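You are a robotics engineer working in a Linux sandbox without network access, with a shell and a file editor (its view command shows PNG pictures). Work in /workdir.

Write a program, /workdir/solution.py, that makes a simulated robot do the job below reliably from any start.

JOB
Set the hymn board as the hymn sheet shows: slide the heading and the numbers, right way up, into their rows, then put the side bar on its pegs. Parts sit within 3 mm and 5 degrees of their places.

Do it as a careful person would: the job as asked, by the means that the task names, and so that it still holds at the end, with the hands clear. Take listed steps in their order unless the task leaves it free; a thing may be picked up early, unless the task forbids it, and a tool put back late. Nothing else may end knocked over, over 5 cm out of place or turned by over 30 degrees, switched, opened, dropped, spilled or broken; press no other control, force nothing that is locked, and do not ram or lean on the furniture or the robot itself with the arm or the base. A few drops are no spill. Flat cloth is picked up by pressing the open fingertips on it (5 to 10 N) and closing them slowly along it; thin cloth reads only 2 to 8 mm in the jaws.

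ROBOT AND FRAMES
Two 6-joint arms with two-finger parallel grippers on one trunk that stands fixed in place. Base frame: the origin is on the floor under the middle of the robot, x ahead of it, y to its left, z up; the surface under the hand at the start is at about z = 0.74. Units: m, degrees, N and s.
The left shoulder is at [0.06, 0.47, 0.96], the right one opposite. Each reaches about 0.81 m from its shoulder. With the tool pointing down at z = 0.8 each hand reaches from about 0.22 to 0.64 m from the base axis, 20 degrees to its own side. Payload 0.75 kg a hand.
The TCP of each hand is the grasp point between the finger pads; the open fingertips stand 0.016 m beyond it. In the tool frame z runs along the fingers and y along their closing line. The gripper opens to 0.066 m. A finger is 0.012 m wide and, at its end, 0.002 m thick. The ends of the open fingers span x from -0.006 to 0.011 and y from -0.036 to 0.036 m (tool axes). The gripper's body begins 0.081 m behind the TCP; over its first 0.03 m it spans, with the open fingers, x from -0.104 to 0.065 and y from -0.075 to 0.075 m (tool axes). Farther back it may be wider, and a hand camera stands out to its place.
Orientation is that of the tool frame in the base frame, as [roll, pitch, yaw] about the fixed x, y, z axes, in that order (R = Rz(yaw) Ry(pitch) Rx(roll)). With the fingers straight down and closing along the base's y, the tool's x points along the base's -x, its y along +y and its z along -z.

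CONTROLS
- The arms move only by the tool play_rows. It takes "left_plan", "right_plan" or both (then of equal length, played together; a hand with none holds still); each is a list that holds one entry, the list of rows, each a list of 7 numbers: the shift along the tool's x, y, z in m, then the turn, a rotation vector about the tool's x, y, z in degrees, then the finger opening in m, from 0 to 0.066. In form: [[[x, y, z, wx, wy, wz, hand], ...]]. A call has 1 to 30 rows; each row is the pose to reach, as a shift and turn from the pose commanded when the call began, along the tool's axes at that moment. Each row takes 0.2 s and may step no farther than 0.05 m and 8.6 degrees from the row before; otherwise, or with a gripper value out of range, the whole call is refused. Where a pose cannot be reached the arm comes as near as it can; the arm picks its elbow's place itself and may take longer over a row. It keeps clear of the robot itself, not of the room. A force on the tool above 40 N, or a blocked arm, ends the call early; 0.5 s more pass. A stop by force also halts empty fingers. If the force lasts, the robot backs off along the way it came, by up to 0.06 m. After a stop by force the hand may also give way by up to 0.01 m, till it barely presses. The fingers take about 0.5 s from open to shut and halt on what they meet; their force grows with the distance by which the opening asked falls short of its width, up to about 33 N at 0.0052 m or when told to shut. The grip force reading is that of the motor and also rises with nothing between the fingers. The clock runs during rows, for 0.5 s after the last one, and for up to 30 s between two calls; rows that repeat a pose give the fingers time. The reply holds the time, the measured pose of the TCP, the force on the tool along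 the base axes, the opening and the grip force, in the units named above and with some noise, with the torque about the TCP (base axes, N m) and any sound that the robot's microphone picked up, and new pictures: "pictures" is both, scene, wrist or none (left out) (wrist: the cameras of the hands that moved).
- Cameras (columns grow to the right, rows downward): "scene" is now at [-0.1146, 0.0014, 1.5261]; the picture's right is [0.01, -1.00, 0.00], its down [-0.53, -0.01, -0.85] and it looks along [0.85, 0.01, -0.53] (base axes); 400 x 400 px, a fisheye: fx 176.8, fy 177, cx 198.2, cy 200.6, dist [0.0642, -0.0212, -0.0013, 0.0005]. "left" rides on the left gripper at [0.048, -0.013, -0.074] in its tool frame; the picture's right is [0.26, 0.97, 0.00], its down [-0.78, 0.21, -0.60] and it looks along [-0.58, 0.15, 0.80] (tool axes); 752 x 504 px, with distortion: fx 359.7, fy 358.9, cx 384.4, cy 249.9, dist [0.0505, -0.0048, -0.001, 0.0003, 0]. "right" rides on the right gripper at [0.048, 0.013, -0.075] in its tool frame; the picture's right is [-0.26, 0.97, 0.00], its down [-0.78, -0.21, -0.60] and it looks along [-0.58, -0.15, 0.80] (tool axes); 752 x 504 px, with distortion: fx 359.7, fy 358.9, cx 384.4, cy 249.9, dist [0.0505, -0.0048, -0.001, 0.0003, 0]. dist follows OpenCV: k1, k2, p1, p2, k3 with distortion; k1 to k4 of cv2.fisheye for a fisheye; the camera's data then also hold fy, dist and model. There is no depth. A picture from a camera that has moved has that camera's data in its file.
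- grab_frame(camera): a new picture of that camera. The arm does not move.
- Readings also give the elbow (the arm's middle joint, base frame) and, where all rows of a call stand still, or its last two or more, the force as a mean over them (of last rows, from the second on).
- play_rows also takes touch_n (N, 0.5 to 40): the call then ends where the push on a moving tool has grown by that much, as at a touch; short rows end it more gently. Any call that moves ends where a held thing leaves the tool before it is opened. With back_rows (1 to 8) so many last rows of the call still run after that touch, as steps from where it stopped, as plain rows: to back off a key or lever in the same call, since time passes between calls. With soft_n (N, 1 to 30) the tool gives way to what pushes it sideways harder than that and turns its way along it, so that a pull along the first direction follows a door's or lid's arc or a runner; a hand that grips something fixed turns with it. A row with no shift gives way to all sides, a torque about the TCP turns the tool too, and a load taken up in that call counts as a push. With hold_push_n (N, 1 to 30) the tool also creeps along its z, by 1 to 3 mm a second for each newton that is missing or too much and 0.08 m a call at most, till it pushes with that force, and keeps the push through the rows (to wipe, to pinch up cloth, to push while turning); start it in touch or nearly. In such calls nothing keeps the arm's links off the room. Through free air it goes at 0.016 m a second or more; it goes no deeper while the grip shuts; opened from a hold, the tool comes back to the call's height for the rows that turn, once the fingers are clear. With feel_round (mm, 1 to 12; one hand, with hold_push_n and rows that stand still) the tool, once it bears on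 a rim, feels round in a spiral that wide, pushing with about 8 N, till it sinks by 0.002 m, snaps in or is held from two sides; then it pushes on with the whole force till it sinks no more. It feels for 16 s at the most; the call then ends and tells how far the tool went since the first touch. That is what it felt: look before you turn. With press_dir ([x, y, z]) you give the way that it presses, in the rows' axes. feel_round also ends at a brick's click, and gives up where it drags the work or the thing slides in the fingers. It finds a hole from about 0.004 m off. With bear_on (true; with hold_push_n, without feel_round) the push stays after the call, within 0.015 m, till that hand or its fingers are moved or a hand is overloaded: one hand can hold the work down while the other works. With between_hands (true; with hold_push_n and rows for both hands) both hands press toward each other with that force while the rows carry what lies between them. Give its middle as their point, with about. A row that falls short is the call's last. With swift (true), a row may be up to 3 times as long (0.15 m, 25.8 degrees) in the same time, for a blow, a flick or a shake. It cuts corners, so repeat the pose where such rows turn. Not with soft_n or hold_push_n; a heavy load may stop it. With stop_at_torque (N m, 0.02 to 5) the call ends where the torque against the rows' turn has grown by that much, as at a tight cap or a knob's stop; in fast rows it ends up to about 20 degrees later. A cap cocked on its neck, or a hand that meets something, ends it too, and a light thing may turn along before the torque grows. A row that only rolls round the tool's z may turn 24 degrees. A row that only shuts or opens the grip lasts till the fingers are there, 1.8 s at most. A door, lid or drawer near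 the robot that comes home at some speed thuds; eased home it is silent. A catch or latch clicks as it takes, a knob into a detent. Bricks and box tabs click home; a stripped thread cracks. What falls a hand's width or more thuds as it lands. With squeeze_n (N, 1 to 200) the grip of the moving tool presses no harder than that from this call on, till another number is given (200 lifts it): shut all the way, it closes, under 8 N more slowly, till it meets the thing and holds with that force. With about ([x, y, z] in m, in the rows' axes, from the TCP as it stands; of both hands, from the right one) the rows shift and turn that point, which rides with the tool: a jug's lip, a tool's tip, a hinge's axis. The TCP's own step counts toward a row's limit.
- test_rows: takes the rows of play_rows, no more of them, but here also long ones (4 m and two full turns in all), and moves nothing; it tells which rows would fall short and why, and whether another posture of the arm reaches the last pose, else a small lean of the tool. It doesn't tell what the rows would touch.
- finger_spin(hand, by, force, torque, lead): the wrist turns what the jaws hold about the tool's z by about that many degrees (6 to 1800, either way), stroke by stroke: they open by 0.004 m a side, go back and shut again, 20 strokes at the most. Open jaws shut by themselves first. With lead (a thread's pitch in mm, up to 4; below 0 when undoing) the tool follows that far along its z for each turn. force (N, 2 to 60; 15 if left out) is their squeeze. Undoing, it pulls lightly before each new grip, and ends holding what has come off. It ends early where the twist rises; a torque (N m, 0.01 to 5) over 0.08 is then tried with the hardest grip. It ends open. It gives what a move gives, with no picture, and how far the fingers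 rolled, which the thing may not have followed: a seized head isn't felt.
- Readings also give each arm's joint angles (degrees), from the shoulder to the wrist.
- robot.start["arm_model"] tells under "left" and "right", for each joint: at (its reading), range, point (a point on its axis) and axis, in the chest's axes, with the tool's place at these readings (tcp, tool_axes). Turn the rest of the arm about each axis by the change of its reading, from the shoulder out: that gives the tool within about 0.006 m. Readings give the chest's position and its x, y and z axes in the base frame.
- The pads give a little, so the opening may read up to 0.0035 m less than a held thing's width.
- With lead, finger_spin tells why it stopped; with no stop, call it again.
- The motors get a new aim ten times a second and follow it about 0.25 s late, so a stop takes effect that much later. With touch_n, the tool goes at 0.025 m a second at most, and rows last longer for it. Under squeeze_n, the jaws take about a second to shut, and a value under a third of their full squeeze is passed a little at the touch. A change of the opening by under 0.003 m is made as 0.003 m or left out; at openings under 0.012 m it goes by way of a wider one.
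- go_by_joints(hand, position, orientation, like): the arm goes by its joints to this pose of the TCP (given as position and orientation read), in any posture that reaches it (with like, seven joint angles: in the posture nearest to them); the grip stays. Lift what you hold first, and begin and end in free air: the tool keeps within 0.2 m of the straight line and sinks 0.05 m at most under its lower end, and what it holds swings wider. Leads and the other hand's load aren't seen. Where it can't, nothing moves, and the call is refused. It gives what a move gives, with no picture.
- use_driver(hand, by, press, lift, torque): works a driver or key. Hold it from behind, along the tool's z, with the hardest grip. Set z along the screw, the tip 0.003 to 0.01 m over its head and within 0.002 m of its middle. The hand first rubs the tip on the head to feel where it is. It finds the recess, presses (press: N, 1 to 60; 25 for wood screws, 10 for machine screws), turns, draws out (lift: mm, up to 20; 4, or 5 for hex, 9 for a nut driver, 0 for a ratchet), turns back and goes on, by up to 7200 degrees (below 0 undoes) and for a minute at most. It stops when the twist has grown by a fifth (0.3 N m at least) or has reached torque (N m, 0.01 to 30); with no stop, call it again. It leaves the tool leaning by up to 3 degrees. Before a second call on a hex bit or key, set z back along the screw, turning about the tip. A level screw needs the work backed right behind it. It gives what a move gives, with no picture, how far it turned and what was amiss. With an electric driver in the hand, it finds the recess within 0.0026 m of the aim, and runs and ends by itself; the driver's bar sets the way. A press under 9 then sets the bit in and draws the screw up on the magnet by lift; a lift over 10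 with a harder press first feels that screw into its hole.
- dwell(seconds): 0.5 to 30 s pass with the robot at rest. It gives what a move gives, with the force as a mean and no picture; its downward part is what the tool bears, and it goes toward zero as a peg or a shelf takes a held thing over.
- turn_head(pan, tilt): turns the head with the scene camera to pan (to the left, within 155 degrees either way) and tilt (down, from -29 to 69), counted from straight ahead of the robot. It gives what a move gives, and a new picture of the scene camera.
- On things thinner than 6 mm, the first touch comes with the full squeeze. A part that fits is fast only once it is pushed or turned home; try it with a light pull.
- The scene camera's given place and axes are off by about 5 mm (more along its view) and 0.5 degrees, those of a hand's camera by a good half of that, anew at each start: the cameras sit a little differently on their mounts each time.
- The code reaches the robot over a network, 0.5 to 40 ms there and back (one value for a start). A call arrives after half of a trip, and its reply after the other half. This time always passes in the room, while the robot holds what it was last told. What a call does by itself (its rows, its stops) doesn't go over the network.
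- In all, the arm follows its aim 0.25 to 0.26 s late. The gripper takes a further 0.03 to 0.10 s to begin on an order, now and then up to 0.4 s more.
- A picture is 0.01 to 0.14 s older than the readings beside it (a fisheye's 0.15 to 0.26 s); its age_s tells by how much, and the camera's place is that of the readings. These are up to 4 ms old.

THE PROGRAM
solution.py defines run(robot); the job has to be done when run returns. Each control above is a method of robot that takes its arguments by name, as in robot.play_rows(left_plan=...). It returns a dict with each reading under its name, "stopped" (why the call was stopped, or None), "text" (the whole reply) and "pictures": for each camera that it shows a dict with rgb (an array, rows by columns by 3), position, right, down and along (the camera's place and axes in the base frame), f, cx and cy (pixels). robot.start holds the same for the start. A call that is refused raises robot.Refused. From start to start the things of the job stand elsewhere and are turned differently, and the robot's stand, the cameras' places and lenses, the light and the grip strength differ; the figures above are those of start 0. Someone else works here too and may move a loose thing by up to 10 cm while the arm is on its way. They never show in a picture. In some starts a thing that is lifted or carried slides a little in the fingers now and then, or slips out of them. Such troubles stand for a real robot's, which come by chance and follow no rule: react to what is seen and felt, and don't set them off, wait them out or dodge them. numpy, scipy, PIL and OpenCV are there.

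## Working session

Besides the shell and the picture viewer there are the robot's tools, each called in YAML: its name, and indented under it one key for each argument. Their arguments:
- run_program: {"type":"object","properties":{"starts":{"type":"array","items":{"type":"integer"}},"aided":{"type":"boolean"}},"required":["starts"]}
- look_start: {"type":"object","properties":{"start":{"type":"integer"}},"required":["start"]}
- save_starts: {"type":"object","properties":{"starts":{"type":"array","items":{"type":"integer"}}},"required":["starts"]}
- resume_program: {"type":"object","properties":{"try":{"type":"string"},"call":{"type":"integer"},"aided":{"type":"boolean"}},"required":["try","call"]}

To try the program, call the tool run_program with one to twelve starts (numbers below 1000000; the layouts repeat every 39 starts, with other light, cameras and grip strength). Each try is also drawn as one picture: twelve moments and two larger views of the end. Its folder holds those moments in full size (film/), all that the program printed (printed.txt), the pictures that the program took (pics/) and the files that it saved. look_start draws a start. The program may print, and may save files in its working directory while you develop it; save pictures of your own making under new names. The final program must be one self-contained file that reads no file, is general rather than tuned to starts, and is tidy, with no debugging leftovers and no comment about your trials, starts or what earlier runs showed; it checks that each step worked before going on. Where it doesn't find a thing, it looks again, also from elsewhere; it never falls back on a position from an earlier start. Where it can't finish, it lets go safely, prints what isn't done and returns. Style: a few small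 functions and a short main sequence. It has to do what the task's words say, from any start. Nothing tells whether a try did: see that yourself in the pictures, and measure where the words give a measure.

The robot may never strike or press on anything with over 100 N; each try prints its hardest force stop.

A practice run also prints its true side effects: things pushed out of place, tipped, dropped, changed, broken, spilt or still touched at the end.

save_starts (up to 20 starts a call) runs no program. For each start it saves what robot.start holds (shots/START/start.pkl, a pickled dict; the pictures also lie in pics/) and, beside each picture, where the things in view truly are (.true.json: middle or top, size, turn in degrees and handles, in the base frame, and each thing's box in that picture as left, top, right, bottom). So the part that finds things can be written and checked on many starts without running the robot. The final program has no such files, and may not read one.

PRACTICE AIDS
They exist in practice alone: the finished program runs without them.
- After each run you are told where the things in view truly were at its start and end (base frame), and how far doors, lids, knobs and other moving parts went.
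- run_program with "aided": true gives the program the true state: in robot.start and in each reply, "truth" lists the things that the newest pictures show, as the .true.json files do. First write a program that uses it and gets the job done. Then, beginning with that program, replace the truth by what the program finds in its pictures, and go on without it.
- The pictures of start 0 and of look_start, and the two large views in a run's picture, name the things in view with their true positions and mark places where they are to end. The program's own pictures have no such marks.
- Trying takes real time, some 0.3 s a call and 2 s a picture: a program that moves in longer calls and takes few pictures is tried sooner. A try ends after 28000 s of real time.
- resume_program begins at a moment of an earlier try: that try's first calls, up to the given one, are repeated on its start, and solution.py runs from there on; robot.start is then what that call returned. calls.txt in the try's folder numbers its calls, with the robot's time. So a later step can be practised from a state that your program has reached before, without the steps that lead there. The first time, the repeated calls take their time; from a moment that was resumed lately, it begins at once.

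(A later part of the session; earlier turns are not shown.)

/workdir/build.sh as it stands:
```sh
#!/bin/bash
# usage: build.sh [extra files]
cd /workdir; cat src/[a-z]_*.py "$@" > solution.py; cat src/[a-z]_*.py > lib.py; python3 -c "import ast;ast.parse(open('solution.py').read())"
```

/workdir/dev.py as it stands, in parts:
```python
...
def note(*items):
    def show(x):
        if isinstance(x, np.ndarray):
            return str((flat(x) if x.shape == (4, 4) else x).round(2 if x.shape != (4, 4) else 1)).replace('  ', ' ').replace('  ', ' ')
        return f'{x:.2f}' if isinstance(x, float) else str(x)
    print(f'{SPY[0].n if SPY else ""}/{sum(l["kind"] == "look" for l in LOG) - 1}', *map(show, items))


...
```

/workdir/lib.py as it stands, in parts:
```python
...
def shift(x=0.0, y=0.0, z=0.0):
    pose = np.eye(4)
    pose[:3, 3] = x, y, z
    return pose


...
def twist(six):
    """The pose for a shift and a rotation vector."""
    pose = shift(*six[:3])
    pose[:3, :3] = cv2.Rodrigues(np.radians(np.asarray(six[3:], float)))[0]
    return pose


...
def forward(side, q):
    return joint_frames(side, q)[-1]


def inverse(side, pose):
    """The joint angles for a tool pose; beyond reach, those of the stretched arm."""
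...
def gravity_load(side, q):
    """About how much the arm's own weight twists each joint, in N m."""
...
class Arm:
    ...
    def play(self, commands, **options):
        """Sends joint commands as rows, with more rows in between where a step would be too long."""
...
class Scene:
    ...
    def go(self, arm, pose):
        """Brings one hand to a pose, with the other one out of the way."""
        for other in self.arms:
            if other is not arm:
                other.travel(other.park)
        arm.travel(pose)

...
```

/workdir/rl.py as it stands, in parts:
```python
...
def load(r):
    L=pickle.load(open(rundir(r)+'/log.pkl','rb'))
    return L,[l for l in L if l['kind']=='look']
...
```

```bash
cd /workdir && cat src/c_see.py
```

```text
# ---------------------------------------------------------------- pictures

# How far a guess may be off: along its x, y, z and about them.
LOOSE, ROUGH, NEAR, CLOSE = (15, 15, 15, 6, 6, 5), (10, 10, 8, 3, 3, 3), (4, 4, 3, 3, 3, 3), (3, 3, 1.5, 0.5, 0.5, 1)


def camera_pose(picture):
    pose = shift(*np.array(picture["position"]) * 1000)
    axes = np.array([picture["right"], picture["down"], picture["along"]]).T
    pose[:3, :3] = Rotation.from_matrix(axes).as_matrix()
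    return pose


class Shot:
    """A picture, the pose of its camera and the things that are known to stand in its view."""

    def __init__(self, picture, pose, cover=()):
        self.lens, self.pose, self.cover = picture, pose, list(cover)
        self.image = cv2.GaussianBlur(picture["rgb"].astype(np.float32), (0, 0), 0.6)

    def project(self, points):
        local, lens = apply(inv(self.pose), points), self.lens
        x, y = np.moveaxis(local[..., :2] / np.maximum(local[..., 2:], 1e-3), -1, 0)
        square = x * x + y * y
        if lens["model"] == "fisheye":
            angle = np.arctan(np.sqrt(square))
            scale = angle * np.polyval([*lens["dist"][::-1], 1], angle ** 2) / np.sqrt(square + 1e-12)
            x, y = x * scale, y * scale
        else:
            k1, k2, p1, p2, k3 = lens["dist"]
            square = np.minimum(square, 3.0)
            scale = np.polyval([k3, k2, k1, 1], square)
            x, y = (x * scale + 2 * p1 * x * y + p2 * (square + 2 * x * x),
                    y * scale + 2 * p2 * x * y + p1 * (square + 2 * y * y))
        return np.stack([lens["f"] * x + lens["cx"], lens["fy"] * y + lens["cy"]], -1)

    def in_view(self, points, cover=()):
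        """Which points lie in the picture with nothing known in front of them."""
        pixels = self.project(points)
        seen = ((pixels > 4) & (pixels < np.array(self.image.shape[1::-1]) - 5)).all(-1)
        for shape, pose in self.cover + list(cover):
            eye = apply(inv(pose), self.pose[:3, 3])
            seen[seen] = shape.cast(eye, apply(inv(pose), points[seen]) - eye)[0] > 1
        return seen

    def sample(self, pixels):
        pixels = pixels.astype(np.float32)
        return cv2.remap(self.image, pixels[..., 0], pixels[..., 1], cv2.INTER_LINEAR)

    def flat_view(self, plane, half, step):
        """The picture on the xy plane of a pose: columns along its x, rows along its y."""
        return self.sample(self.project(apply(plane, grid(half, step))))


def visible_edges(shot, shape, pose, cover):
    """The shape's edge points that should show: place, normal in the picture, colour contrast (zero if unknown)."""
    eye = apply(inv(pose), shot.pose[:3, 3])
    rays = shape.points - eye
    rim = np.flatnonzero(((shape.side_a * rays).sum(1) < 0) != ((shape.side_b * rays).sum(1) < 0))
    rim = rim[shot.in_view(apply(pose, shape.points[rim]))]
    outward = unit(np.cross(shape.tangents[rim], rays[rim]))
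    outward *= np.sign((outward * (shape.side_a + shape.side_b)[rim]).sum(1))[:, None]
    pixel = outward * np.linalg.norm(rays[rim], axis=1, keepdims=True) / shot.lens["f"]
    hits = [shape.cast(eye, rays[rim] + pixel * across) for across in (-2, -0.2, 0.2, 2)]
    tones = [np.where(np.isinf(depth), BACKGROUND, shape.tones[number]) for depth, number in hits]
    clear = (hits[1][1] == shape.owner[rim]) & (tones[0] == tones[1]) & (tones[1] != tones[2]) & (tones[2] == tones[3])
    rows = np.c_[shape.points[rim], shape.tangents[rim], outward, tones[1], tones[2]][clear]
    rows = np.r_[rows, shape.marks]
    for across in (-0.8, 0.8):
        rows = rows[shot.in_view(apply(pose, rows[:, :3] + across * rows[:, 6:9]), cover)]
    here, ahead, outside = (shot.project(apply(pose, rows[:, :3] + 0.1 * by)) for by in (0, rows[:, 3:6], rows[:, 6:9]))
    normals = unit(ahead - here)[:, ::-1] * [1, -1]
    normals *= np.sign((normals * (outside - here)).sum(1))[:, None]
    inner, outer = rows[:, 9:].astype(int).T
    known = (inner != BROWN) | (outer != BACKGROUND)
    return rows[:, :3], normals, unit(COLOURS[outer] - COLOURS[inner]) * known[:, None]


def seek_edges(shot, pixels, normals, contrast, reach):
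    """How far along each normal the picture shows an edge of that contrast, and whether it shows one."""
    steps = np.arange(-reach - 1, reach + 1.1, 0.5)
    lines = pixels[:, None] + steps[:, None] * normals[:, None]
    colours = sum(shot.sample(lines + along * normals[:, None, ::-1] * [1, -1]) for along in (-1.5, 0, 1.5)) / 3
    change, steps = (colours[:, 3:] - colours[:, :-3]) / 1.5, steps[:-3] + 0.75
    rise = np.where(contrast.any(1)[:, None], (change * contrast[:, None]).sum(-1), np.linalg.norm(change, axis=-1))
    best = np.clip((rise * np.exp(-0.5 * (steps / reach) ** 2)).argmax(1), 1, len(steps) - 2)
    before, peak, after = (rise[np.arange(len(rise)), best + k] for k in (-1, 0, 1))
    found = (peak >= np.maximum(before, after)) & (peak > 4)
    return steps[best] + 0.25 * (before - after) / np.minimum(before - 2 * peak + after, -1e-6), found


class Fit:
    """A shape laid onto the edges of a picture, starting from a guess that is good to about `doubt`.

    pose: where it lies. share: the part of its visible edges that the picture bears out.
    weight: the information matrix of the pose, for a twist in the shape's own frame.
    """

    def __init__(self, shot, shape, guess, doubt, reach, cover=()):
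        self.pose, self.share, self.count, self.weight = guess, 0.0, 0, np.zeros((6, 6))
        prior = np.diag(1.0 / np.square(doubt))
        for reach in np.r_[np.geomspace(reach, 2.5, 2 + round(reach / 5)), 2.5]:
            points, normals, contrast = visible_edges(shot, shape, self.pose, cover)
            if len(points) < 20:
                self.share = 0.0
                return

            def across(pose):
                return (shot.project(apply(pose, points)) * normals).sum(1)

            gap, found = seek_edges(shot, shot.project(apply(self.pose, points)), normals, contrast, reach)
            edges = across(self.pose) + gap
            slopes = np.stack([across(self.pose @ twist(0.01 * e)) - across(self.pose) for e in np.eye(6)], 1) / 0.01
            for scale in (reach / 2, reach / 3, reach / 4, reach / 5):
                miss = edges - across(self.pose)
                trust = found / (1 + (miss / scale) ** 2) ** 1.5 / (scale ** 2 * 4)
                self.weight = slopes.T @ (slopes * trust[:, None])
                pull = slopes.T @ (trust * miss) - prior @ untwist(inv(guess) @ self.pose)
                self.pose = self.pose @ twist(np.linalg.solve(self.weight + prior, pull))
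            good = found & (np.abs(edges - across(self.pose)) < 1.0)
            self.share, self.count = good.mean(), good.sum()


def likely_places(shot, shape, guess, spread, swing, step=3.0):
    """Level poses within `spread` and `swing` of the guess, those first that look most like the shape."""
    model, plane = cv2.GaussianBlur(shape.top_view(step), (0, 0), 1.0), raised(guess, RAIL_TOP)
    half = [spread + np.hypot(*model.shape[:2]) * step / 2] * 2
    view, points = shot.flat_view(plane, half, step), apply(plane, grid(half, step))
    seen = shot.in_view(points.reshape(-1, 3)).reshape(view.shape[:2])
    view[~seen] = view[seen].mean(0) if seen.any() else 0
    view, places = cv2.GaussianBlur(view, (0, 0), 0.8), []
    for angle in np.arange(-swing, swing + 1, 3.0):
        turned = cv2.warpAffine(view, cv2.getRotationMatrix2D([len(view) // 2] * 2, angle, 1), view.shape[:2])
        score = cv2.matchTemplate(turned, model, cv2.TM_CCOEFF_NORMED)
        offsets = grid((np.array(score.shape[::-1]) // 2) * step, step)
        score[np.linalg.norm(offsets, axis=-1) > spread] = -1
        peaks = (score == cv2.dilate(score, np.ones((9, 9)))) & (score > 0.15)
        places += [(value, guess @ turn("z", angle) @ shift(*at)) for value, at in zip(score[peaks], offsets[peaks])]
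    distinct = []
    for value, pose in sorted(places, key=lambda place: -place[0])[:60]:
        if all(np.linalg.norm(untwist(inv(other) @ pose)) > 15 for _, other in distinct):
            distinct.append((value, pose))
    return distinct


def gold_lines(shot, plane, half, step=0.7):
    """The thin gold lines on a dark ground in a plane: a frame along each, and its length."""
    view, points = shot.flat_view(plane, half, step), grid(half, step)[..., :2]
    disc = cv2.getStructuringElement(cv2.MORPH_ELLIPSE, (11, 11))
    red, green, blue = np.moveaxis(view, -1, 0)
    yellow = cv2.morphologyEx(np.minimum(red, green) - blue, cv2.MORPH_TOPHAT, disc)
    gold = ((yellow > np.maximum(0.5 * cv2.dilate(yellow, disc), 0.22 * green + 4)) & (green > 0.68 * red)
            & (cv2.morphologyEx(green.copy(), cv2.MORPH_OPEN, disc) < 0.7 * green))
    _, labels, boxes, _ = cv2.connectedComponentsWithStats(gold.astype(np.uint8))
    lines = []
    for number in np.flatnonzero(boxes[1:, 4] > 12) + 1:
        blob = points[labels == number]
        spread, axes = np.linalg.eigh(np.cov(blob.T))
        width, length = np.sqrt(12 * np.abs(spread))
        if 6 < length < 75 and width < min(5.5, length / 2.5):
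            angle = np.degrees(np.arctan(axes[1, 1] / (axes[0, 1] + 1e-9)))
            lines.append((plane @ shift(*blob.mean(0)) @ turn("z", angle), length))
    return lines


def read_face(shot, pose):
    """The white digit on a card as a unit vector, set to a standard place, size and slant."""
    white = shot.flat_view(pose @ shift(0, 4, 3), (16, 19), 0.5).min(-1)
    _, labels, boxes, _ = cv2.connectedComponentsWithStats((white > np.percentile(white, (25, 98)).mean()).astype(np.uint8))
    ink = (labels == np.argmax(np.r_[0, boxes[1:, 4]])).astype(np.float32)
    where = np.argwhere(ink)
    slant = np.linalg.cholesky(np.cov(where.T, bias=True) + np.eye(2))
    rows, columns = np.moveaxis(grid((2.4, 2.4), 0.1)[..., 1::-1] @ slant.T + where.mean(0), -1, 0).astype(np.float32)
    face = cv2.GaussianBlur(cv2.remap(ink, columns, rows, cv2.INTER_LINEAR), (0, 0), 1.5).ravel()
    return unit(face - face.mean())


class Part:
    """A card or the side bar and where it was seen last. A card is also known by what is printed on it."""

    def __init__(self, shape, pose, shot=None):
        self.shape, self.pose, self.printing = shape, pose, shape
        self.face = read_face(shot, pose) if shape is NUMBER else None
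        if shot:
            self.learn(shot)

    def alike(self, other):
        return self.face @ other.face > 0.9

    def learn(self, shot):
        """Notes the edges of the print, which show alike on any ground, unlike the card's dark outline."""
        face, half = self.pose @ shift(z=3), self.shape.size[:2] / 2 - 3
        green = cv2.GaussianBlur(shot.flat_view(face, half, 0.25)[..., 1], (0, 0), 1.0)
        slope = np.stack(np.gradient(green)[::-1] + (0 * green,), -1)
        slope *= 1000 / np.linalg.norm(slope, axis=-1).max()
        edge = cv2.Canny(*(slope[..., k].astype(np.int16) for k in (0, 1)), 250, 350, L2gradient=True) > 0
        points, darker = grid(half, 0.25)[edge][::3] + [0, 0, 3], -unit(slope[edge][::3])
        marks = np.c_[points, np.cross([0, 0, 1], darker), darker, np.tile([GOLD, BLACK], (len(points), 1))]
        self.printing = Shape([(BLACK, self.shape.corners[0])], np.inf, marks[shot.in_view(apply(self.pose, points))])

    def fit(self, shot, guess, doubt, reach, cover=()):
        """The fit of the outline and the best fit of the print: from the guess, or nearer or farther than that."""
        outline = Fit(shot, self.shape, guess, doubt, reach, cover)
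        ray = unit(outline.pose[:3, 3] - shot.pose[:3, 3])
        starts = [guess] + [shift(*depth * ray) @ outline.pose for depth in (0, -5, 5, 10)]
        fits = [Fit(shot, self.printing, pose, doubt, 7, cover) for pose in starts]
        return outline, max(fits, key=lambda fit: fit.count)


def card_guesses(shot, near, shape):
    """Poses for cards of this shape on the gold lines round a point of the table."""
    return [line @ turn("z", angle) @ shift(0, -GOLD_LINE, -3)
            for line, length in gold_lines(shot, shift(*near[:2], TABLE + RAIL_TOP), (280, 280))
            if 0.7 < length / (shape.size[0] / 2) < 1.3 for angle in (0, 180)]


def spot_cards(shot, near, shape):
    """The cards of this shape that lie free and in full view."""
    fits = [Fit(shot, shape, guess, LOOSE, 8) for guess in card_guesses(shot, near, shape)]
    face = grid(shape.size[:2] / 2 - 4, 2).reshape(-1, 3) + [0, 0, 3]
    return [Part(shape, fit.pose, shot) for fit in fits
            if fit.share > 0.7 and shot.in_view(apply(fit.pose, face)).mean() > (0.97 if shape is NUMBER else 0.8)]


def read_tiles(shot, plane):
    """The digits in the sheet's picture of the board, in reading order; none unless all of them show."""
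    lines = [(inv(plane) @ line, length) for line, length in gold_lines(shot, plane, (300, 140))]
    lines = [(line, length) for line, length in lines if abs(yaw_of(line)) < 25]
    usual = np.median([length for _, length in lines] or [0])
    spots = np.array([line[:3, 3] for line, length in lines if 0.65 < length / usual < 1.5])
    if len(spots) != 3 * (len(ROWS) - 1):
        return []
    slope = np.tan(np.radians(np.median([yaw_of(line) for line, _ in lines])))
    rows = spots[np.argsort(slope * spots[:, 0] - spots[:, 1])].reshape(-1, 3, 3)
    rows = np.array([row[np.argsort(row[:, 0])] for row in rows])
    tiles = np.tile(np.eye(4), (len(spots), 1, 1))
    for column, vectors in ((0, np.gradient(rows, axis=1) / 39), (1, np.gradient(rows, axis=0) / -PITCH), (3, rows)):
        tiles[:, :3, column] = vectors.reshape(-1, 3)
    return [read_face(shot, plane @ tile @ shift(0, -GOLD_LINE, -3)) for tile in tiles]
```

```bash
cd /workdir && cat src/e_survey.py; cat dev.py; cat dev_exp.py; cat lg.sh; cat vl.py rl.py
```

```text
# ---------------------------------------------------------------- survey

TOP_VIEWS = (0, 25), (20, 25), (-20, 25), (170, 0), (150, -15), (135, -30)
TEST_VIEWS = ((0, 20, 200), (40, 0, 180), (150, -20, 200), (80, -5, 170), (-20, 30, 160), (-80, 15, 200),
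              (-25, 5, 230), (115, -25, 200), (185, -30, 190), (140, 0, 190), (-100, 30, 170))


class Scene:
    """The arms, where the board is and was at first, and the cards that are set in it."""

    def __init__(self, robot):
        self.robot, self.arms = robot, [Arm(robot, "left"), Arm(robot, "right")]
        self.board = self.origin = None
        self.filled, self.model = {}, BOARD

    def go(self, arm, pose):
        """Brings one hand to a pose, with the other one out of the way."""
        for other in self.arms:
            if other is not arm:
                other.travel(other.park)
        arm.travel(pose)

    def overview(self):
        for arm in self.arms:
            arm.travel(arm.park)
        self.robot.turn_head(pan=0, tilt=50)
        self.robot.dwell(seconds=0.5)
        picture = self.robot.grab_frame(camera="scene")["pictures"]["scene"]
        return Shot(picture, camera_pose(picture))

    def view(self, point, distance=280, views=TOP_VIEWS):
        """A picture of a point by the nearer hand that can take one, if any can."""
        for (heading, lean), arm in itertools.product(views, sorted(self.arms, key=lambda arm: -arm.side * point[1])):
            pose = view_pose(arm, point, heading * arm.side, lean, distance)
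            if np.isfinite(arm.strain(pose)):
                arm.asked = 66
                self.go(arm, pose)
                return arm.look()

    def views_round(self, *points):
        """Pictures of these points of the table, then of places ever farther round them."""
        for radius, count in ((0, 1), (90, 4), (190, 8)):
            for k, point in itertools.product(range(count), points):
                near = apply(shift(*point[:2], TABLE + FLOOR) @ turn("z", 360 * k / count), [radius, 0, 0])
                shot = self.view(near) if near[0] > 230 else None
                if shot:
                    yield shot, near


def view_pose(arm, point, heading, lean, distance):
    """The tool pose from which the camera has `point` in the clear part of its picture."""
    hand = hand_pose(heading, lean)
    return shift(*point - apply(hand @ arm.stated_mount, distance * unit(np.array([0, -0.2, 1])))) @ hand


def best_fit(shot, shape, guess, spread, swing, wrong=lambda pose: False):
    """The best fit from the guess and the likely places round it, if any has enough of an outline."""
    guesses = [guess] + [pose for _, pose in likely_places(shot, shape, guess, spread, swing) if not wrong(pose)][:4]
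    fits = [Fit(shot, shape, pose, ROUGH, 20) for pose in guesses]
    fits = [fit for fit in fits if fit.count > 100 and not wrong(fit.pose)]
    return max(fits, key=lambda fit: fit.share * fit.count, default=None)


def solve_errors(arm, sightings, board):
    """Joint errors and camera mount that put the board in one level place in all pictures."""
    doubt = np.r_[0.5, 0.5, 0.5, 1.5, 1.5, 1.5, 0.3, 0.3, 0.3, 0.2, 0.2, 0.2, 100, 100, 0.5, 30]

    def misfit(x):
        place = board @ twist([*x[12:15], 0, 0, x[15]])
        misses = [root @ untwist(inv(forward(arm.side, q + x[:6]) @ arm.mount @ twist(x[6:12]) @ seen) @ place)
                  for q, seen, root in sightings]
        return np.r_[np.ravel(misses), x / doubt]

    best = least_squares(misfit, np.r_[arm.error, np.zeros(10)], loss="soft_l1", x_scale=np.minimum(doubt, 2))
    note("solve", best.x, np.abs(best.fun).max())
    return best.x[:6], arm.mount @ twist(best.x[6:12]), levelled(board @ twist([*best.x[12:15], 0, 0, best.x[15]]), TABLE)


def calibrate(scene, arm, board):
    """Learns a hand's camera mount from its fingertips, and its joint errors from views of the board."""
    sightings, tips_seen, aim = [], 0.0, board[:3, 3] + [-90, 50 * arm.side, RAIL_TOP]
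    for heading, lean, distance in TEST_VIEWS:
        pose = view_pose(arm, aim, heading * arm.side, lean, distance)
        if len(sightings) == 6 or np.isinf(arm.strain(pose)):
            continue
        scene.go(arm, pose)
        shot = arm.look()
        tips = Fit(Shot(shot.lens, arm.stated_mount), fingertips(arm.opening), np.eye(4), (4, 3, 4, 0.25, 0.25, 0.25), 25)
        if tips.share > tips_seen:
            tips_seen, arm.mount = tips.share, inv(tips.pose) @ arm.stated_mount
        shot.pose = arm.pose @ arm.mount
        fit = best_fit(shot, BOARD, board, 30 if sightings else 90, 9)
        note("calib", arm.name, heading, lean, "tips", tips.share, untwist(tips.pose), "board", *([fit.share, fit.count, fit.pose] if fit else []))
        if fit and fit.share > 0.55:
            spread = np.linalg.inv(fit.weight + 1e-6 * np.eye(6)) + np.diag([0.3, 0.3, 0.3, 0.08, 0.08, 0.08]) ** 2
            sightings.append((arm.q, inv(shot.pose) @ fit.pose, np.linalg.cholesky(np.linalg.inv(spread)).T))
            arm.error, mount, board = solve_errors(arm, sightings, levelled(fit.pose, TABLE))
    if len(sightings) < 3:
        raise Trouble(f"the {arm.name} hand does not see the board")
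    arm.mount = mount
    return board


def meet_board(scene):
    """Finds the board, calibrates both arms on it and makes them agree on where it is."""
    for _, guess in likely_places(scene.overview(), BOARD, shift(480, 0, TABLE), 350, 180)[:3]:
        try:
            left, right = scene.arms
            scene.board = scene.origin = calibrate(scene, left, guess)
            right.base = scene.board @ inv(calibrate(scene, right, scene.board))
            return note("board", scene.board, right.base)
        except Trouble as trouble:
            print(trouble)
    raise Trouble("the board was not found")


def collect_cards(scene):
    """Looks to both sides of the board until it has seen a heading and enough numbers."""
    cards = []
    for shot, near in scene.views_round(*(scene.board[:3, 3] + [0, 240 * side, 0] for side in (1, -1))):
        for card in spot_cards(shot, near, HEADING) + spot_cards(shot, near, NUMBER):
            if all(np.linalg.norm(card.pose[:2, 3] - other.pose[:2, 3]) > 25 for other in cards):
                cards.append(card)
                note("card", card.shape.size[0], card.pose)
        headings, numbers = ([card for card in cards if card.shape is shape] for shape in (HEADING, NUMBER))
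        if headings and len(numbers) >= 3 * (len(ROWS) - 1):
            return headings[0], numbers
    raise Trouble("some of the cards were not found")


def read_sheet(scene, numbers):
    """Reads the sheet behind the board; gives a sample card for each of its digits, in reading order."""
    for aside, distance in ((-110, 300), (-170, 300), (-50, 300), (-110, 380), (30, 340), (-240, 340)):
        plane = shift(*scene.board[:2, 3] + [255, aside], TABLE + 110) @ turn("z", -90) @ turn("x", 70)
        shot = scene.view(plane[:3, 3], distance, ((180, -45), (165, -45), (150, -45), (180, -35), (150, -35)))
        tiles = read_tiles(shot, plane) if shot else []
        note("tiles", len(tiles))
        if tiles:
            likeness = np.array(tiles) @ np.array([card.face for card in numbers]).T
            slots, chosen = linear_sum_assignment(-likeness)
            note("likeness", likeness[slots, chosen], chosen, likeness.max(1) - likeness[slots, chosen])
            if likeness[slots, chosen].min() > 0.9:
                return [numbers[k] for k in chosen]
    raise Trouble("the hymn sheet could not be read")


def find_again(scene, shape, last, wrong=lambda pose: False):
    """Finds the board or the bar: near where it was seen last, else wherever the head's camera suggests."""
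    def guesses():
        yield from [last] if last is not None else []
        for _, pose in likely_places(scene.overview(), shape, shift(480, 0, TABLE), 650, 90 if shape is BAR else 180)[:6]:
            yield pose

    for guess in guesses():
        for distance in (280, 340):
            shot = None if wrong(guess) else scene.view(guess[:3, 3] + [0, 0, RAIL_TOP], distance)
            fit = shot and best_fit(shot, shape, guess, 110, 45 if shape is BAR else 15, wrong)
            note("find", guess, *([fit.share, fit.count, fit.pose] if fit else []))
            if fit and fit.share > (0.65 if shape is BAR else 0.5):
                return fit.pose
    raise Trouble(f"the {'side bar' if shape is BAR else 'board'} was not found")


def find_bar(scene, last=None):
    """The side bar, which is not to be mistaken for the bar that is fixed to the board."""
    fixed = scene.board @ shift(-BAR_SEAT[0, 3], BAR_SEAT[1, 3])
    pose = find_again(scene, BAR, last, lambda pose: np.all(np.abs(inv(fixed) @ pose)[:2, 3] < (25, 160)))
    return pose @ turn("z", 0 if pose[:3, 0] @ scene.board[:3, 0] > 0 else 180)


def find_card(scene, card):
    """A loose card like this one, as near as may be to where that was seen last."""
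    def is_set(pose):
        x, y, z = (inv(scene.board) @ pose)[:3, 3]
        return z < LIP_TOP and any(abs(y - row) < 6 and HOME < x < span[1] - 10 for row, span in scene.filled.items())

    for shot, near in scene.views_round(card.pose[:3, 3]):
        fits = [card.fit(shot, guess, LOOSE, 8)[1] for guess in card_guesses(shot, near, card.shape)]
        note("twins", *(x for fit in fits if fit.share > 0.5 for x in (fit.share, fit.pose)))
        twins = [fit.pose for fit in fits if fit.share > 0.65 and not is_set(fit.pose)
                 and (card.face is None or card.face @ read_face(shot, fit.pose) > 0.88)]
        if twins:
            return min(twins, key=lambda pose: np.linalg.norm(pose[:2, 3] - card.pose[:2, 3]))
    raise Trouble("a card was not found again")


import pickle, os
np.set_printoptions(suppress=True, linewidth=220, precision=2)
LOG = []
SPY = []


def flat(p):
    return np.r_[p[:3, 3], Rotation.from_matrix(p[:3, :3]).as_euler('xyz', degrees=True)]


def note(*items):
    def show(x):
        if isinstance(x, np.ndarray):
            return str((flat(x) if x.shape == (4, 4) else x).round(2 if x.shape != (4, 4) else 1)).replace('  ', ' ').replace('  ', ' ')
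        return f'{x:.2f}' if isinstance(x, float) else str(x)
    print(f'{SPY[0].n if SPY else ""}/{sum(l["kind"] == "look" for l in LOG) - 1}', *map(show, items))


class Spy:
    def __init__(self, robot):
        self.r, self.start, self.Refused, self.n = robot, robot.start, robot.Refused, 0
        SPY[:] = [self]
        if 'left' not in robot.start.get('pictures', {}) or 'right' not in robot.start['pictures']:
            self.start = dict(robot.dwell(seconds=0.5))
            self.start['pictures'] = {h: robot.grab_frame(camera=h)['pictures'][h] for h in ('left', 'right')}

    def __getattr__(self, name):
        def call(**k):
            r = getattr(self.r, name)(**k)
            self.n += 1
            LOG.append(dict(kind='call', n=self.n, name=name, args=k, r={a: b for a, b in r.items() if a != 'pictures'}))
            if k.get('camera') == 'scene':
                LOG.append(dict(kind='look', tag='scene', h='scene', n=self.n, pic=r['pictures']['scene']))
            return r
        return call


_look = Arm.look
def look(self, tag=''):
    import sys
    s = _look(self)
    LOG.append(dict(kind='look', tag=tag or sys._getframe(1).f_code.co_name, h=self.name, q=self.q, pose=s.pose, tool=self.pose, opening=self.opening, n=self.robot.n, pic=s.lens))
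    return s
Arm.look = look


def dump():
    for l in LOG:
        if l['kind'] == 'look' and 'rgb' in l['pic']:
            l['pic'] = dict(l['pic']); l['pic']['jpg'] = cv2.imencode('.jpg', l['pic'].pop('rgb'), [cv2.IMWRITE_JPEG_QUALITY, 95, cv2.IMWRITE_JPEG_SAMPLING_FACTOR, cv2.IMWRITE_JPEG_SAMPLING_FACTOR_444])[1]
    pickle.dump(LOG, open('log.pkl', 'wb'))


def trace(*items):
    LOG.append(dict(kind='trace', items=items))


def checkpoint(*state):
    pass


_run = run
def run(robot):
    try:
        _run(Spy(robot))
    finally:
        dump()


def set_hymn_board(scene):
    import time
    arm = scene.arms[1]
    def watch(tag, n=10):
        qs = [arm.q]
        for _ in range(n):
            pic = scene.robot.r.grab_frame(camera=arm.name)["pictures"][arm.name]
            qs.append(inverse(arm.side, camera_pose(pic) @ inv(arm.stated_mount)))
            time.sleep(0.1)
        arm.q = qs[-1]
        d = np.array(qs) - q0
        print(tag, 'cmd', (inverse(arm.side, arm.command) - q0).round(2))
        for j in (1, 2, 4, 5):
            print('   ', j, d[:, j].round(2))
    q0 = np.array([32, 58, 40, 18, 72, 114.])
    scene.go(arm, forward(-1, q0))
    watch('arrive')
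    for j, d in ((2, 0), (2, -0.6), (2, 0), (2, 0.6), (2, 0.6), (4, 0.5), (4, 0)):
        c = inverse(arm.side, arm.command); g = c.copy(); g[j] += d
        arm.play([(c + g) / 2, g, g])
        watch(f'nudge {j} {d}')
#!/bin/bash
# lg.sh RUN_START [regex] [from] [to]
f=$(ls -d runs/0*${1%_*}_start${1#*_})/printed.txt
grep -v -E "calib|solve| card |face " $f | grep -E "${2:-.}" | awk -v a=${3:-0} -v b=${4:-99999} '{n=$1+0; if(n>0)c=n; if(c>=a&&c<=b)print}' | sed -e 's/  */ /g; s/\[ /[/g; s/ \]/]/g; s/\. / /g; s/\.\]/]/g' | cut -c1-${W:-125}
import cv2,numpy as np,sys
from mont import mont
from rl import *
L,P=load(sys.argv[1])
if len(sys.argv)==2: print([(i,l['tag'],l['n']) for i,l in enumerate(P)]); sys.exit()
idx=[int(a) for a in sys.argv[2].split(',')]; sc=float(sys.argv[3]) if len(sys.argv)>3 else .6; cols=int(sys.argv[4]) if len(sys.argv)>4 else 3
ims=[]
for i in idx:
    im=cv2.resize((255*(pic(P[i])['rgb'][:,:,::-1]/255.)**.8).astype(np.uint8),(int(752*sc),int(504*sc)),interpolation=cv2.INTER_AREA)
    cv2.putText(im,f"{i} {P[i]['tag']} {P[i]['h'][0]}",(5,18),0,.6,(0,255,0),2); ims.append(im)
cv2.imwrite('v/a.png',mont(ims,cols))
import pickle,glob,cv2,numpy as np
def rundir(r):
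    r=str(r).split('_'); return glob.glob(f'/workdir/runs/{int(r[0]):03d}_start'+(r[1] if len(r)>1 else '*'))[0]
def load(r):
    L=pickle.load(open(rundir(r)+'/log.pkl','rb'))
    return L,[l for l in L if l['kind']=='look']
def pic(l):
    if 'rgb' not in l['pic']: l['pic']['rgb']=cv2.imdecode(l['pic']['jpg'],cv2.IMREAD_COLOR)
    return l['pic']
def shot(l):
    from lib import Shot,finger_cover,camera_pose
    if l['h']=='scene': return Shot(pic(l),camera_pose(l['pic']))
    return Shot(pic(l),l['pose'],[(finger_cover(l['opening']),l['tool'])])
```

```bash
cd /workdir && ls shots/1 shots/1/pics; python3 -c "
import json
d=json.load(open('shots/1/pics/000_scene.true.json'))
for t in (d if isinstance(d,list) else d.get('things',d)): print(t)
" | cut -c1-260; ls runs | tail -12; ls runs/025_start1 runs/025_start1/film
```

```text
shots/1:
pics
start.pkl

shots/1/pics:
000_left.json
000_left.png
000_left.true.json
000_right.json
000_right.png
000_right.true.json
000_scene.json
000_scene.png
000_scene.true.json
{'name': 'hymn board', 'centre': [0.431, 0.046, 0.754], 'size': [0.216, 0.355, 0.027], 'yaw': -84.0, 'tilt': 0, 'foot_top_z': [0.74, 0.767], 'box': [155, 159, 205, 216]}
{'name': 'side bar', 'centre': [0.438, 0.387, 0.747], 'size': [0.049, 0.313, 0.015], 'yaw': -91.0, 'tilt': 0, 'foot_top_z': [0.74, 0.755], 'box': [106, 165, 125, 213]}
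{'name': 'number card', 'centre': [0.373, 0.228, 0.754], 'size': [0.038, 0.052, 0.003], 'yaw': -84.0, 'tilt': 0, 'foot_top_z': [0.753, 0.756], 'box': [138, 189, 146, 198]}
{'name': 'number card', 'centre': [0.451, 0.3, 0.754], 'size': [0.038, 0.052, 0.003], 'yaw': -88.0, 'tilt': 0, 'foot_top_z': [0.753, 0.756], 'box': [127, 179, 134, 187]}
{'name': 'number card', 'centre': [0.455, 0.232, 0.754], 'size': [0.038, 0.052, 0.003], 'yaw': -88.0, 'tilt': 0, 'foot_top_z': [0.753, 0.756], 'box': [140, 176, 146, 186]}
{'name': 'number card', 'centre': [0.288, 0.292, 0.754], 'size': [0.038, 0.052, 0.003], 'yaw': -89.0, 'tilt': 0, 'foot_top_z': [0.753, 0.756], 'box': [125, 204, 133, 214]}
{'name': 'number card', 'centre': [0.533, 0.305, 0.754], 'size': [0.038, 0.052, 0.003], 'yaw': -86.0, 'tilt': 0, 'foot_top_z': [0.753, 0.756], 'box': [128, 168, 136, 176]}
{'name': 'number card', 'centre': [0.298, -0.217, 0.754], 'size': [0.038, 0.052, 0.003], 'yaw': -106.0, 'tilt': 0, 'foot_top_z': [0.753, 0.756], 'box': [228, 194, 236, 204]}
{'name': 'number card', 'centre': [0.291, 0.224, 0.754], 'size': [0.038, 0.052, 0.003], 'yaw': -87.0, 'tilt': 0, 'foot_top_z': [0.753, 0.756], 'box': [138, 203, 146, 213]}
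{'name': 'number card', 'centre': [0.378, -0.236, 0.754], 'size': [0.038, 0.052, 0.003], 'yaw': -103.0, 'tilt': 0, 'foot_top_z': [0.753, 0.756], 'box': [229, 181, 237, 190]}
{'name': 'number card', 'centre': [0.369, 0.296, 0.754], 'size': [0.038, 0.052, 0.003], 'yaw': -87.0, 'tilt': 0, 'foot_top_z': [0.753, 0.756], 'box': [126, 190, 134, 201]}
{'name': 'number card', 'centre': [0.537, 0.237, 0.754], 'size': [0.038, 0.052, 0.003], 'yaw': -88.0, 'tilt': 0, 'foot_top_z': [0.753, 0.756], 'box': [140, 166, 147, 173]}
{'name': 'number card', 'centre': [0.314, -0.151, 0.754], 'size': [0.038, 0.052, 0.003], 'yaw': -103.0, 'tilt': 0, 'foot_top_z': [0.753, 0.756], 'box': [215, 192, 223, 203]}
{'name': 'number card', 'centre': [0.394, -0.17, 0.754], 'size': [0.038, 0.052, 0.003], 'yaw': -102.0, 'tilt': 0, 'foot_top_z': [0.753, 0.756], 'box': [216, 179, 223, 189]}
{'name': 'heading card', 'centre': [0.49, -0.228, 0.754], 'size': [0.114, 0.052, 0.003], 'yaw': -102.0, 'tilt': 0, 'foot_top_z': [0.753, 0.756], 'box': [217, 165, 238, 174]}
{'name': 'card rest', 'centre': [0.412, 0.264, 0.746], 'size': [0.132, 0.324, 0.013], 'yaw': -87.0, 'tilt': 0, 'foot_top_z': [0.74, 0.753], 'box': [123, 165, 150, 219]}
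020_start13
021_start0
022_start0
023_start0
024_start0
025_start1
025_start2
025_start3
025_start4
025_start6
025_start7
026_start7
runs/025_start1:
calls.txt
film
film.png
log.pkl
pics
printed.txt
solution.py

runs/025_start1/film:
00_0s.png
01_46s.png
02_91s.png
03_153s.png
04_255s.png
05_394s.png
06_541s.png
07_750s.png
08_935s.png
09_1156s.png
10_1351s.png
11_1598s.png
```

View /workdir/start0/pics/000_scene.png

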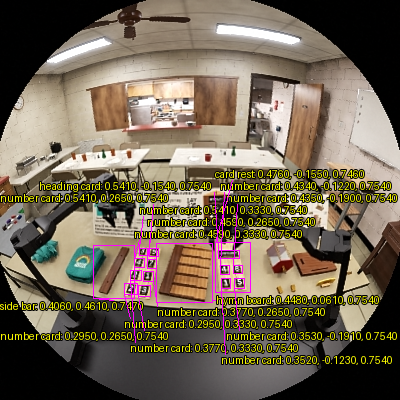

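View /workdir/runs/025_start1/film.png

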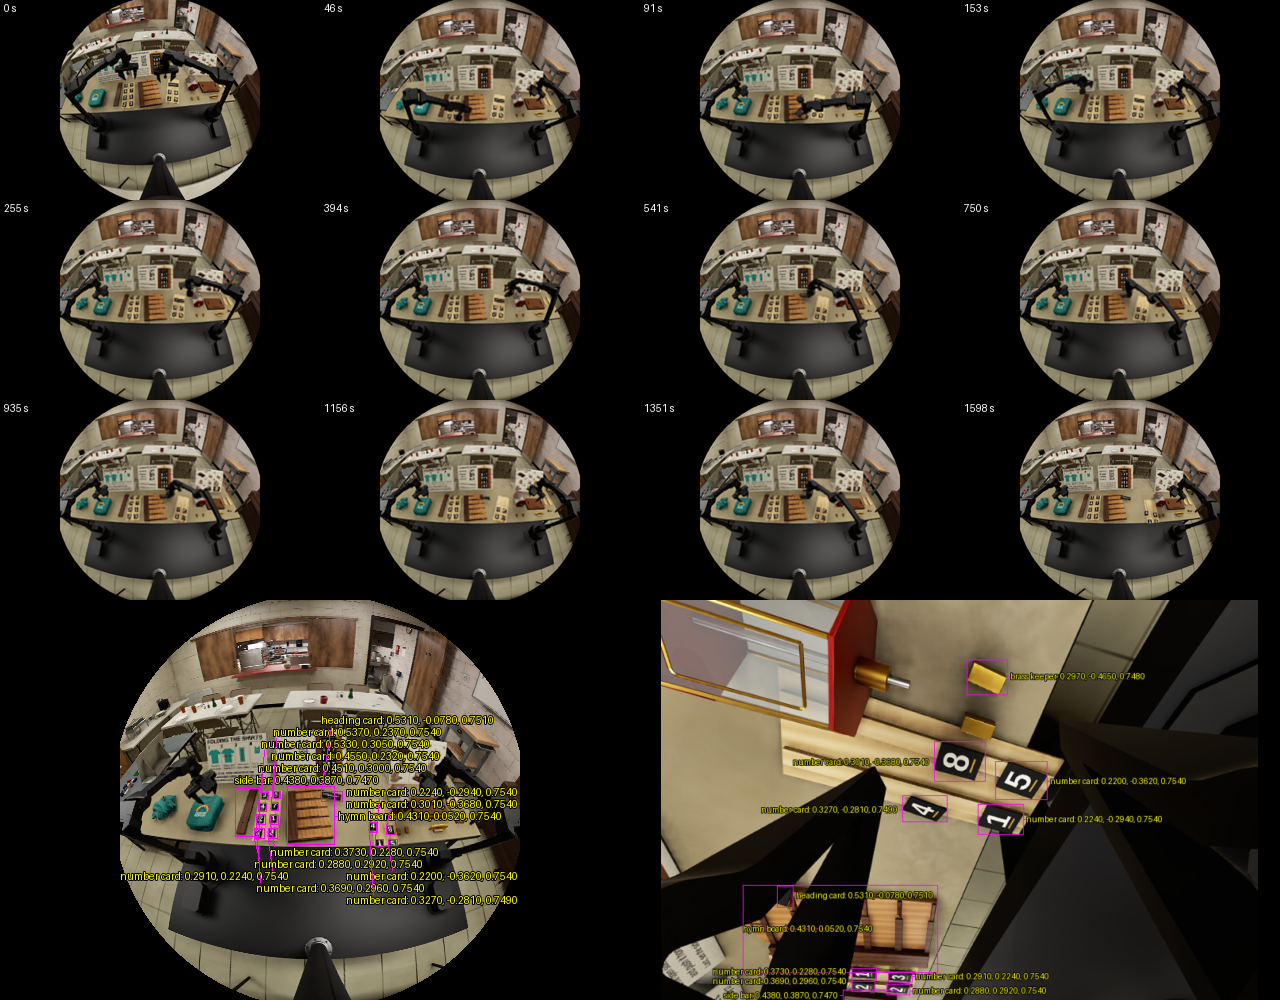

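```bash
cd /workdir && cat > lay.py <<'E'
import json,glob,numpy as np
for s in range(39):
    T={}
    for f in glob.glob(f'shots/{s}/pics/*.true.json'):
        d=json.load(open(f))
        for t in (d if isinstance(d,list) else d.get('things',d)):
            T[(t['name'],tuple(t['centre']))]=t
    T=list(T.values())
    def f(n): return [(int(t['centre'][0]*1000),int(t['centre'][1]*1000),int(t['yaw'])) for t in T if t['name']==n]
    others=[(t['name'],) for t in T if t['name'] not in('hymn board','side bar','number card','heading card','card rest')]
    print(s,'B',*f('hymn board'),'bar',*f('side bar'),'H',*f('heading card'),'rests',*f('card rest'), others[:3])
E
python3 lay.py; cat truthlib.py | head -40; cat feas2.py
```

```text
0 B (448, 61, -98) bar (406, 461, 85) H (541, -154, -88) rests (476, -155, -89) []
1 B (431, 46, -84) bar (438, 387, -91) H (490, -228, -102) rests (412, 264, -87) []
2 B (524, -62, -86) bar (564, 336, -105) H (579, -300, -86) rests (521, 163, -95) []
3 B (391, 27, -89) bar (362, 383, 75) H (450, -270, -96) rests (374, 229, -91) []
4 B (434, 39, -87) bar (408, 419, -101) H (499, -176, -84) rests (433, -182, -85) []
5 B (529, 98, 95) bar (575, 463, -84) H (617, -123, -83) rests (511, 333, -89) []
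6 B (436, 141, -88) bar (482, 542, -90) H (530, -80, -96) rests (467, 377, -90) []
7 B (457, 115, -90) bar (459, 458, -98) H (485, -97, -88) rests (403, 318, -91) []
8 B (449, -48, -84) bar (449, 351, -101) H (517, -282, -77) rests (430, 178, -94) []
9 B (583, 61, -90) bar (621, 403, -95) H (635, -180, -74) rests [('folded teal t-shirt',)]
10 B (469, 50, -89) bar (481, 455, 87) H (543, -190, -71) rests (465, 248, -91) []
11 B (483, -60, -92) bar (483, 337, -104) H (601, -315, -101) rests (505, 161, -90) []
12 B (456, -28, -92) bar (402, 370, 78) H (530, -285, -79) rests (465, -296, -80) []
13 B (550, -44, -86) bar (523, 367, -86) H (634, -288, -88) rests (564, 219, -101) []
14 B (500, 154, -83) bar (508, 554, 93) H (605, -99, -89) rests (479, 375, -90) []
15 B (451, -50, -87) bar (432, 355, 83) H (470, -277, -87) rests (405, -279, -88) []
16 B (558, 122, -89) bar (579, 494, -93) H (609, -148, -103) rests (545, -132, -104) []
17 B (432, 58, 86) bar (405, 483, -88) H (512, -191, -99) rests (444, 313, -88) []
18 B (431, 67, -89) bar (418, 448, -93) H (520, -168, -82) rests (454, -176, -83) []
19 B (438, 112, -95) bar (427, 512, 91) H (573, -103, -89) rests (416, 332, -87) []
20 B (535, 46, -85) bar (569, 434, -77) H (617, -209, -93) rests (533, 278, -91) []
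21 B (479, 58, -85) bar (482, 459, 86) H (532, -213, -88) rests (466, -213, -89) []
22 B (453, -24, -89) bar (427, 390, -111) H (494, -251, -95) rests (429, -244, -96) []
23 B (500, 7, -89) bar (504, 390, -94) H (576, -252, -80) rests (471, 224, -84) []
24 B (372, 61, -87) bar (378, 421, 90) H (446, -216, -104) rests (402, 262, -89) []
25 B (434, 7, -84) bar (472, 402, 105) H (498, -249, -87) rests (433, -252, -88) []
26 B (527, 18, -90) bar (548, 391, -104) H (603, -261, -101) rests (561, 225, -88) []
27 B (529, 108, -84) bar (534, 457, -84) H (618, -169, -108) rests (512, 333, -90) []
28 B (526, 43, -90) bar (537, 393, -102) H (579, -218, -100) rests (515, -205, -101) []
29 B (454, 120, -87) bar (404, 509, -73) H (506, -149, -97) rests (409, 336, -88) []
30 B (550, 117, -89) bar (542, 452, -90) H (641, -151, -106) rests (509, 325, -87) []
31 B (494, -23, -91) bar (450, 330, -101) H (582, -275, -85) rests (516, -280, -86) []
32 B (526, 95, -86) bar (576, 475, -104) H (604, -150, -97) rests (557, 313, -94) []
33 B (501, 70, -89) bar (450, 439, -108) H (544, -130, -85) rests (478, -135, -86) []
34 B (477, 22, -86) bar (527, 392, -84) H (575, -229, -76) rests (463, 235, -89) []
35 B (417, 151, -90) bar (409, 506, -85) H (503, -60, -94) rests (465, 364, -83) []
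36 B (447, -12, -91) bar (449, 380, -103) H (527, -259, -102) rests (473, 217, -90) []
37 B (474, 63, -92) bar (455, 441, -107) H (558, -210, -95) rests (502, 279, -86) []
38 B (549, -4, -92) bar (570, 398, 75) H (575, -205, -88) rests (534, 242, -88) []
import json,glob,numpy as np
def things(s):
    out={}
    for f in glob.glob(f'/workdir/shots/{s}/pics/*.true.json'):
        for t in json.load(open(f))['things']: out[(t['name'],tuple(t['centre']))]=t
    return list(out.values())
from lib import *
import lib,pickle,sys,time
lib.note=lambda *a:None
from truthlib import things
exec(open('feas.py').read().split('def P(t)')[1].join(['def P(t)','']).split('LE=')[0]); exec('def layout'+open('feas.py').read().split('def layout')[1].split('if __name__')[0])
class R: pass
r=R(); r.start=pickle.load(open('shots/0/start.pkl','rb'))
def lean(g): return round(-tool_angles(g)[1]) if abs(tool_angles(g)[2])<90 else 99
for s in ([int(a) for a in sys.argv[1:]] or range(39)):
    t=time.time()
    sc=Scene(r); B,C,H,Bar=layout(s); sc.board=sc.origin=B; out=[]
    def route(part,way):
        o=''
        for k in range(3):
            c,a,g,w=next_leg(sc,part,way)
            if np.isinf(c): return 'INF'
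            o+=f'{a.name[0]}{lean(g)}'
            if k==0: c0=c
            if w is way: return o+(f'({c0:.0f})' if c0>4.5 else '')
            part.pose=sc.board@raised(w[-1],1.5)
        return o+'LOOP'
    def pull(shape,row):
        b=place_to_work(sc,shape,row); d=b[0,3]-sc.board[0,3]; sc.board=b
        if abs(d)>1: out.append(f'[{d:+.0f}]')
    pull(HEADING,ROWS[0]); out.append('H:'+route(Part(HEADING,H),way_in(HEADING,ROWS[0])))
    out.append('p%.1f'%best_stroke(sc,sc.board@pusher(166,ROWS[0],62),sc.board@pusher(94,ROWS[0],62))[0])
    for d,row in zip('147235382514',np.repeat(ROWS[1:],3)):
        pull(NUMBER,row)
        cs=[c for c in C if c[0]==d]
        c=cs[0] if len(cs)==1 else min(cs,key=lambda c:next_leg(sc,Part(NUMBER,c[1]),way_in(NUMBER,row))[0])
        C=[x for x in C if x is not c]; out.append(route(Part(NUMBER,c[1]),way_in(NUMBER,row)))
    sc.board=sc.origin
    Bar=Bar@turn('z',0 if Bar[:3,0]@B[:3,0]>0 else 180)
    print(s,B[:2,3].round(),*out,'B:'+route(Part(BAR,Bar),way_in(BAR,None)),round(time.time()-t),flush=True)
```

```bash
cd /workdir && cat > tk.py <<'E'
import sys
from lib import *
from rl import load
np.set_printoptions(suppress=True, linewidth=220, precision=2)
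L,P=load(sys.argv[1]); h=sys.argv[2]; side=1 if h=='left' else -1
def jac(side,q):
    T=forward(side,q); J=np.zeros((6,6))
    for j in range(6):
        T2=forward(side,q+1e-3*np.eye(6)[j]); J[:3,j]=(T2[:3,3]-T[:3,3])/1000/np.radians(1e-3); J[3:,j]=Rotation.from_matrix(T2[:3,:3]@T[:3,:3].T).as_rotvec()/np.radians(1e-3)
    return J
def P_(r):
    pose=shift(*np.array(r[h+'_position'])*1000); pose[:3,:3]=Rotation.from_euler('xyz',r[h+'_orientation'],degrees=True).as_matrix(); return pose
cmd=None
for l in L:
    if l['kind']!='call': continue
    a,r=l['args'],l['r']
    if l['name']=='go_by_joints' and a['hand']==h:
        cmd=shift(*np.array(a['position'])*1000); cmd[:3,:3]=Rotation.from_euler('xyz',a['orientation'],degrees=True).as_matrix()
    elif l['name']=='play_rows' and h+'_plan' in a:
        cmd=cmd@twist(np.array(a[h+'_plan'][0][-1][:6])*[1000,1000,1000,1,1,1])
    else: continue
    q=inverse(side,P_(r)); qc=inverse(side,cmd)
    tau=jac(side,q).T@np.r_[r[h+'_contact_force'],r[h+'_moment']]
    if int(sys.argv[3])<=l['n']<=int(sys.argv[4]): print(l['n'],l['name'][:4],'q',q,'c-q',qc-q,'tau',tau, 'g',gravity_load(side,q)[1:5])
E
python3 tk.py 26 right 0 99; python3 - <<'E'
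from rl import load
L,P=load(26)
print([l for l in L if l['kind']=='call' and l['name']=='play_rows'][-4]['r']['text'])
E
```

```text
2 go_b q [ 62.7   33.16  38.25   0.18 109.35  62.55] c-q [ 0.02 -1.08 -0.27 -0.01 -0.13  0.01] tau [-0.3   0.24  0.82 -0.19  0.76  0.01] g [7.75 3.58 0.06 0.03]
4 play q [ 31.96  57.61  40.46  18.02  71.77 113.68] c-q [-0.11 -0.12 -0.59  0.16  0.06  0.14] tau [-0.1  -1.66 -0.99  0.06 -0.08 -0.06] g [ 9.44  3.82 -0.16  0.1 ]
5 play q [ 31.96  57.61  40.46  18.02  71.77 113.68] c-q [-0.11 -0.12 -0.59  0.16  0.06  0.14] tau [ 0.29 -1.06 -0.81  0.13 -0.26 -0.01] g [ 9.44  3.82 -0.16  0.1 ]
6 play q [ 31.97  58.07  39.88  17.99  72.11 114.02] c-q [-0.12 -0.58 -0.61  0.19 -0.27 -0.2 ] tau [ 0.92  0.64  1.97  0.07  2.01 -0.01] g [ 9.46  3.82 -0.16  0.09]
7 play q [ 31.97  58.07  39.88  17.99  72.11 114.02] c-q [-0.12 -0.58 -0.61  0.19 -0.27 -0.2 ] tau [ 0.54  0.43  1.81 -0.03  1.94  0.01] g [ 9.46  3.82 -0.16  0.09]
8 play q [ 31.96  58.09  40.82  18.03  71.8  113.89] c-q [-0.11 -0.6  -0.95  0.16  0.03 -0.07] tau [-0.16  1.38  2.3  -0.3   1.74  0.03] g [ 9.44  3.8  -0.16  0.08]
9 play q [ 31.95  58.06  40.8   18.07  72.2  113.79] c-q [-0.1  -0.57 -0.33  0.11 -0.37  0.03] tau [ 0.51  1.18  2.63 -0.12  2.27  0.01] g [ 9.44  3.8  -0.16  0.08]
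10 play q [ 31.96  58.05  41.48  18.03  71.82 113.9 ] c-q [-0.11 -0.57 -1.01  0.16  0.51 -0.08] tau [-0.47 -1.37 -1.79  0.08 -1.19  0.03] g [ 9.42  3.79 -0.16  0.08]
11 play q [ 31.97  58.03  41.55  18.03  71.78 113.89] c-q [-0.12 -0.54 -1.08  0.15  0.56 -0.07] tau [-0.44 -0.92 -1.43  0.02 -1.02 -0.02] g [ 9.42  3.79 -0.16  0.08]
12 play q [ 22.29  12.37  97.48  -2.42  77.28 -17.73] c-q [ 0.09 -1.63 -0.3  -0.19  0.14 -0.01] tau [-0.03 -0.06 -2.32  0.08 -1.5   0.05] g [ 5.83  3.51  0.01 -0.02]
13 play q [  -2.23  -14.41  121.01    0.12   73.59 -121.96] c-q [-0.04 -0.99 -0.07  0.04  0.05 -0.34] tau [-0.01  0.18 -0.82  0.08 -0.85  0.02] g [ 3.1   3.55 -0.07 -0.04]
time: 28.1
left_position: [0.3302, 0.4807, 0.9811]
left_orientation: [-180.0, 0.1, 60.3]
left_contact_force: [6.4, 0.1, 1.7]
left_moment: [0.08, 0.11, -0.05]
left_grip_width: 0.066
left_grasp_force: 0.1
left_joint angles: [-2.3, -14.4, 0.0, 120.8, 0.1, 73.7, -122.1]
left_elbow: [0.043, 0.469, 1.265]
right_position: [0.5496, -0.0952, 0.8296]
right_orientation: [180.0, -19.5, 93.7]
right_contact_force: [5.9, 3.5, 1.1]
right_moment: [-0.12, 0.16, 0.03]
right_grip_width: 0.066
right_grasp_force: 0.0
right_joint angles: [32.0, 58.3, 0.0, 41.2, 18.1, 71.9, 113.8]
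right_elbow: [0.3029, -0.3181, 1.0672]
right joints allow a turn about the tool's z of: [60.0, -280.0]
chest position: [0.0001, -0.0, 0.96]
chest axes: [[1.0, 0.0, 0.0], [0.0, 1.0, 0.0], [0.0, 0.0, 1.0]]
head pan, tilt: [-4.9, 37.4]
```

```bash
cd /workdir && cat > dev_exp.py <<'E'


def set_hymn_board(scene):
    arm = scene.arms[1]
    rob = scene.robot
    def byj(q):
        arm.command = forward(-1, q)
        angles = Rotation.from_matrix(arm.command[:3, :3]).as_euler("xyz", degrees=True)
        arm.note(rob.go_by_joints(hand='right', position=(arm.command[:3, 3] / 1000).tolist(), orientation=angles.tolist(), like=np.insert(q, 2, 0).tolist()))
    def byr(q):
        arm.play([q, q])
    q0 = np.array([32, 50, 40, 18, 72, 114.])
    scene.go(arm, forward(-1, q0))
    for tag, f in (('rows', byr), ('joints', byj)):
        for j in (2, 4):
            c = q0.copy()
            f(c - 2 * np.eye(6)[j]); f(c)
            print(tag, 'joint', j)
            for k in list(range(1, 13)) + list(range(11, -1, -1)):
                f(c + 0.15 * k * np.eye(6)[j])
                print(f'  {0.15 * k:.2f}', (arm.q - q0).round(2))
E
./build.sh dev.py dev_exp.py
```

```text
(no output)
```

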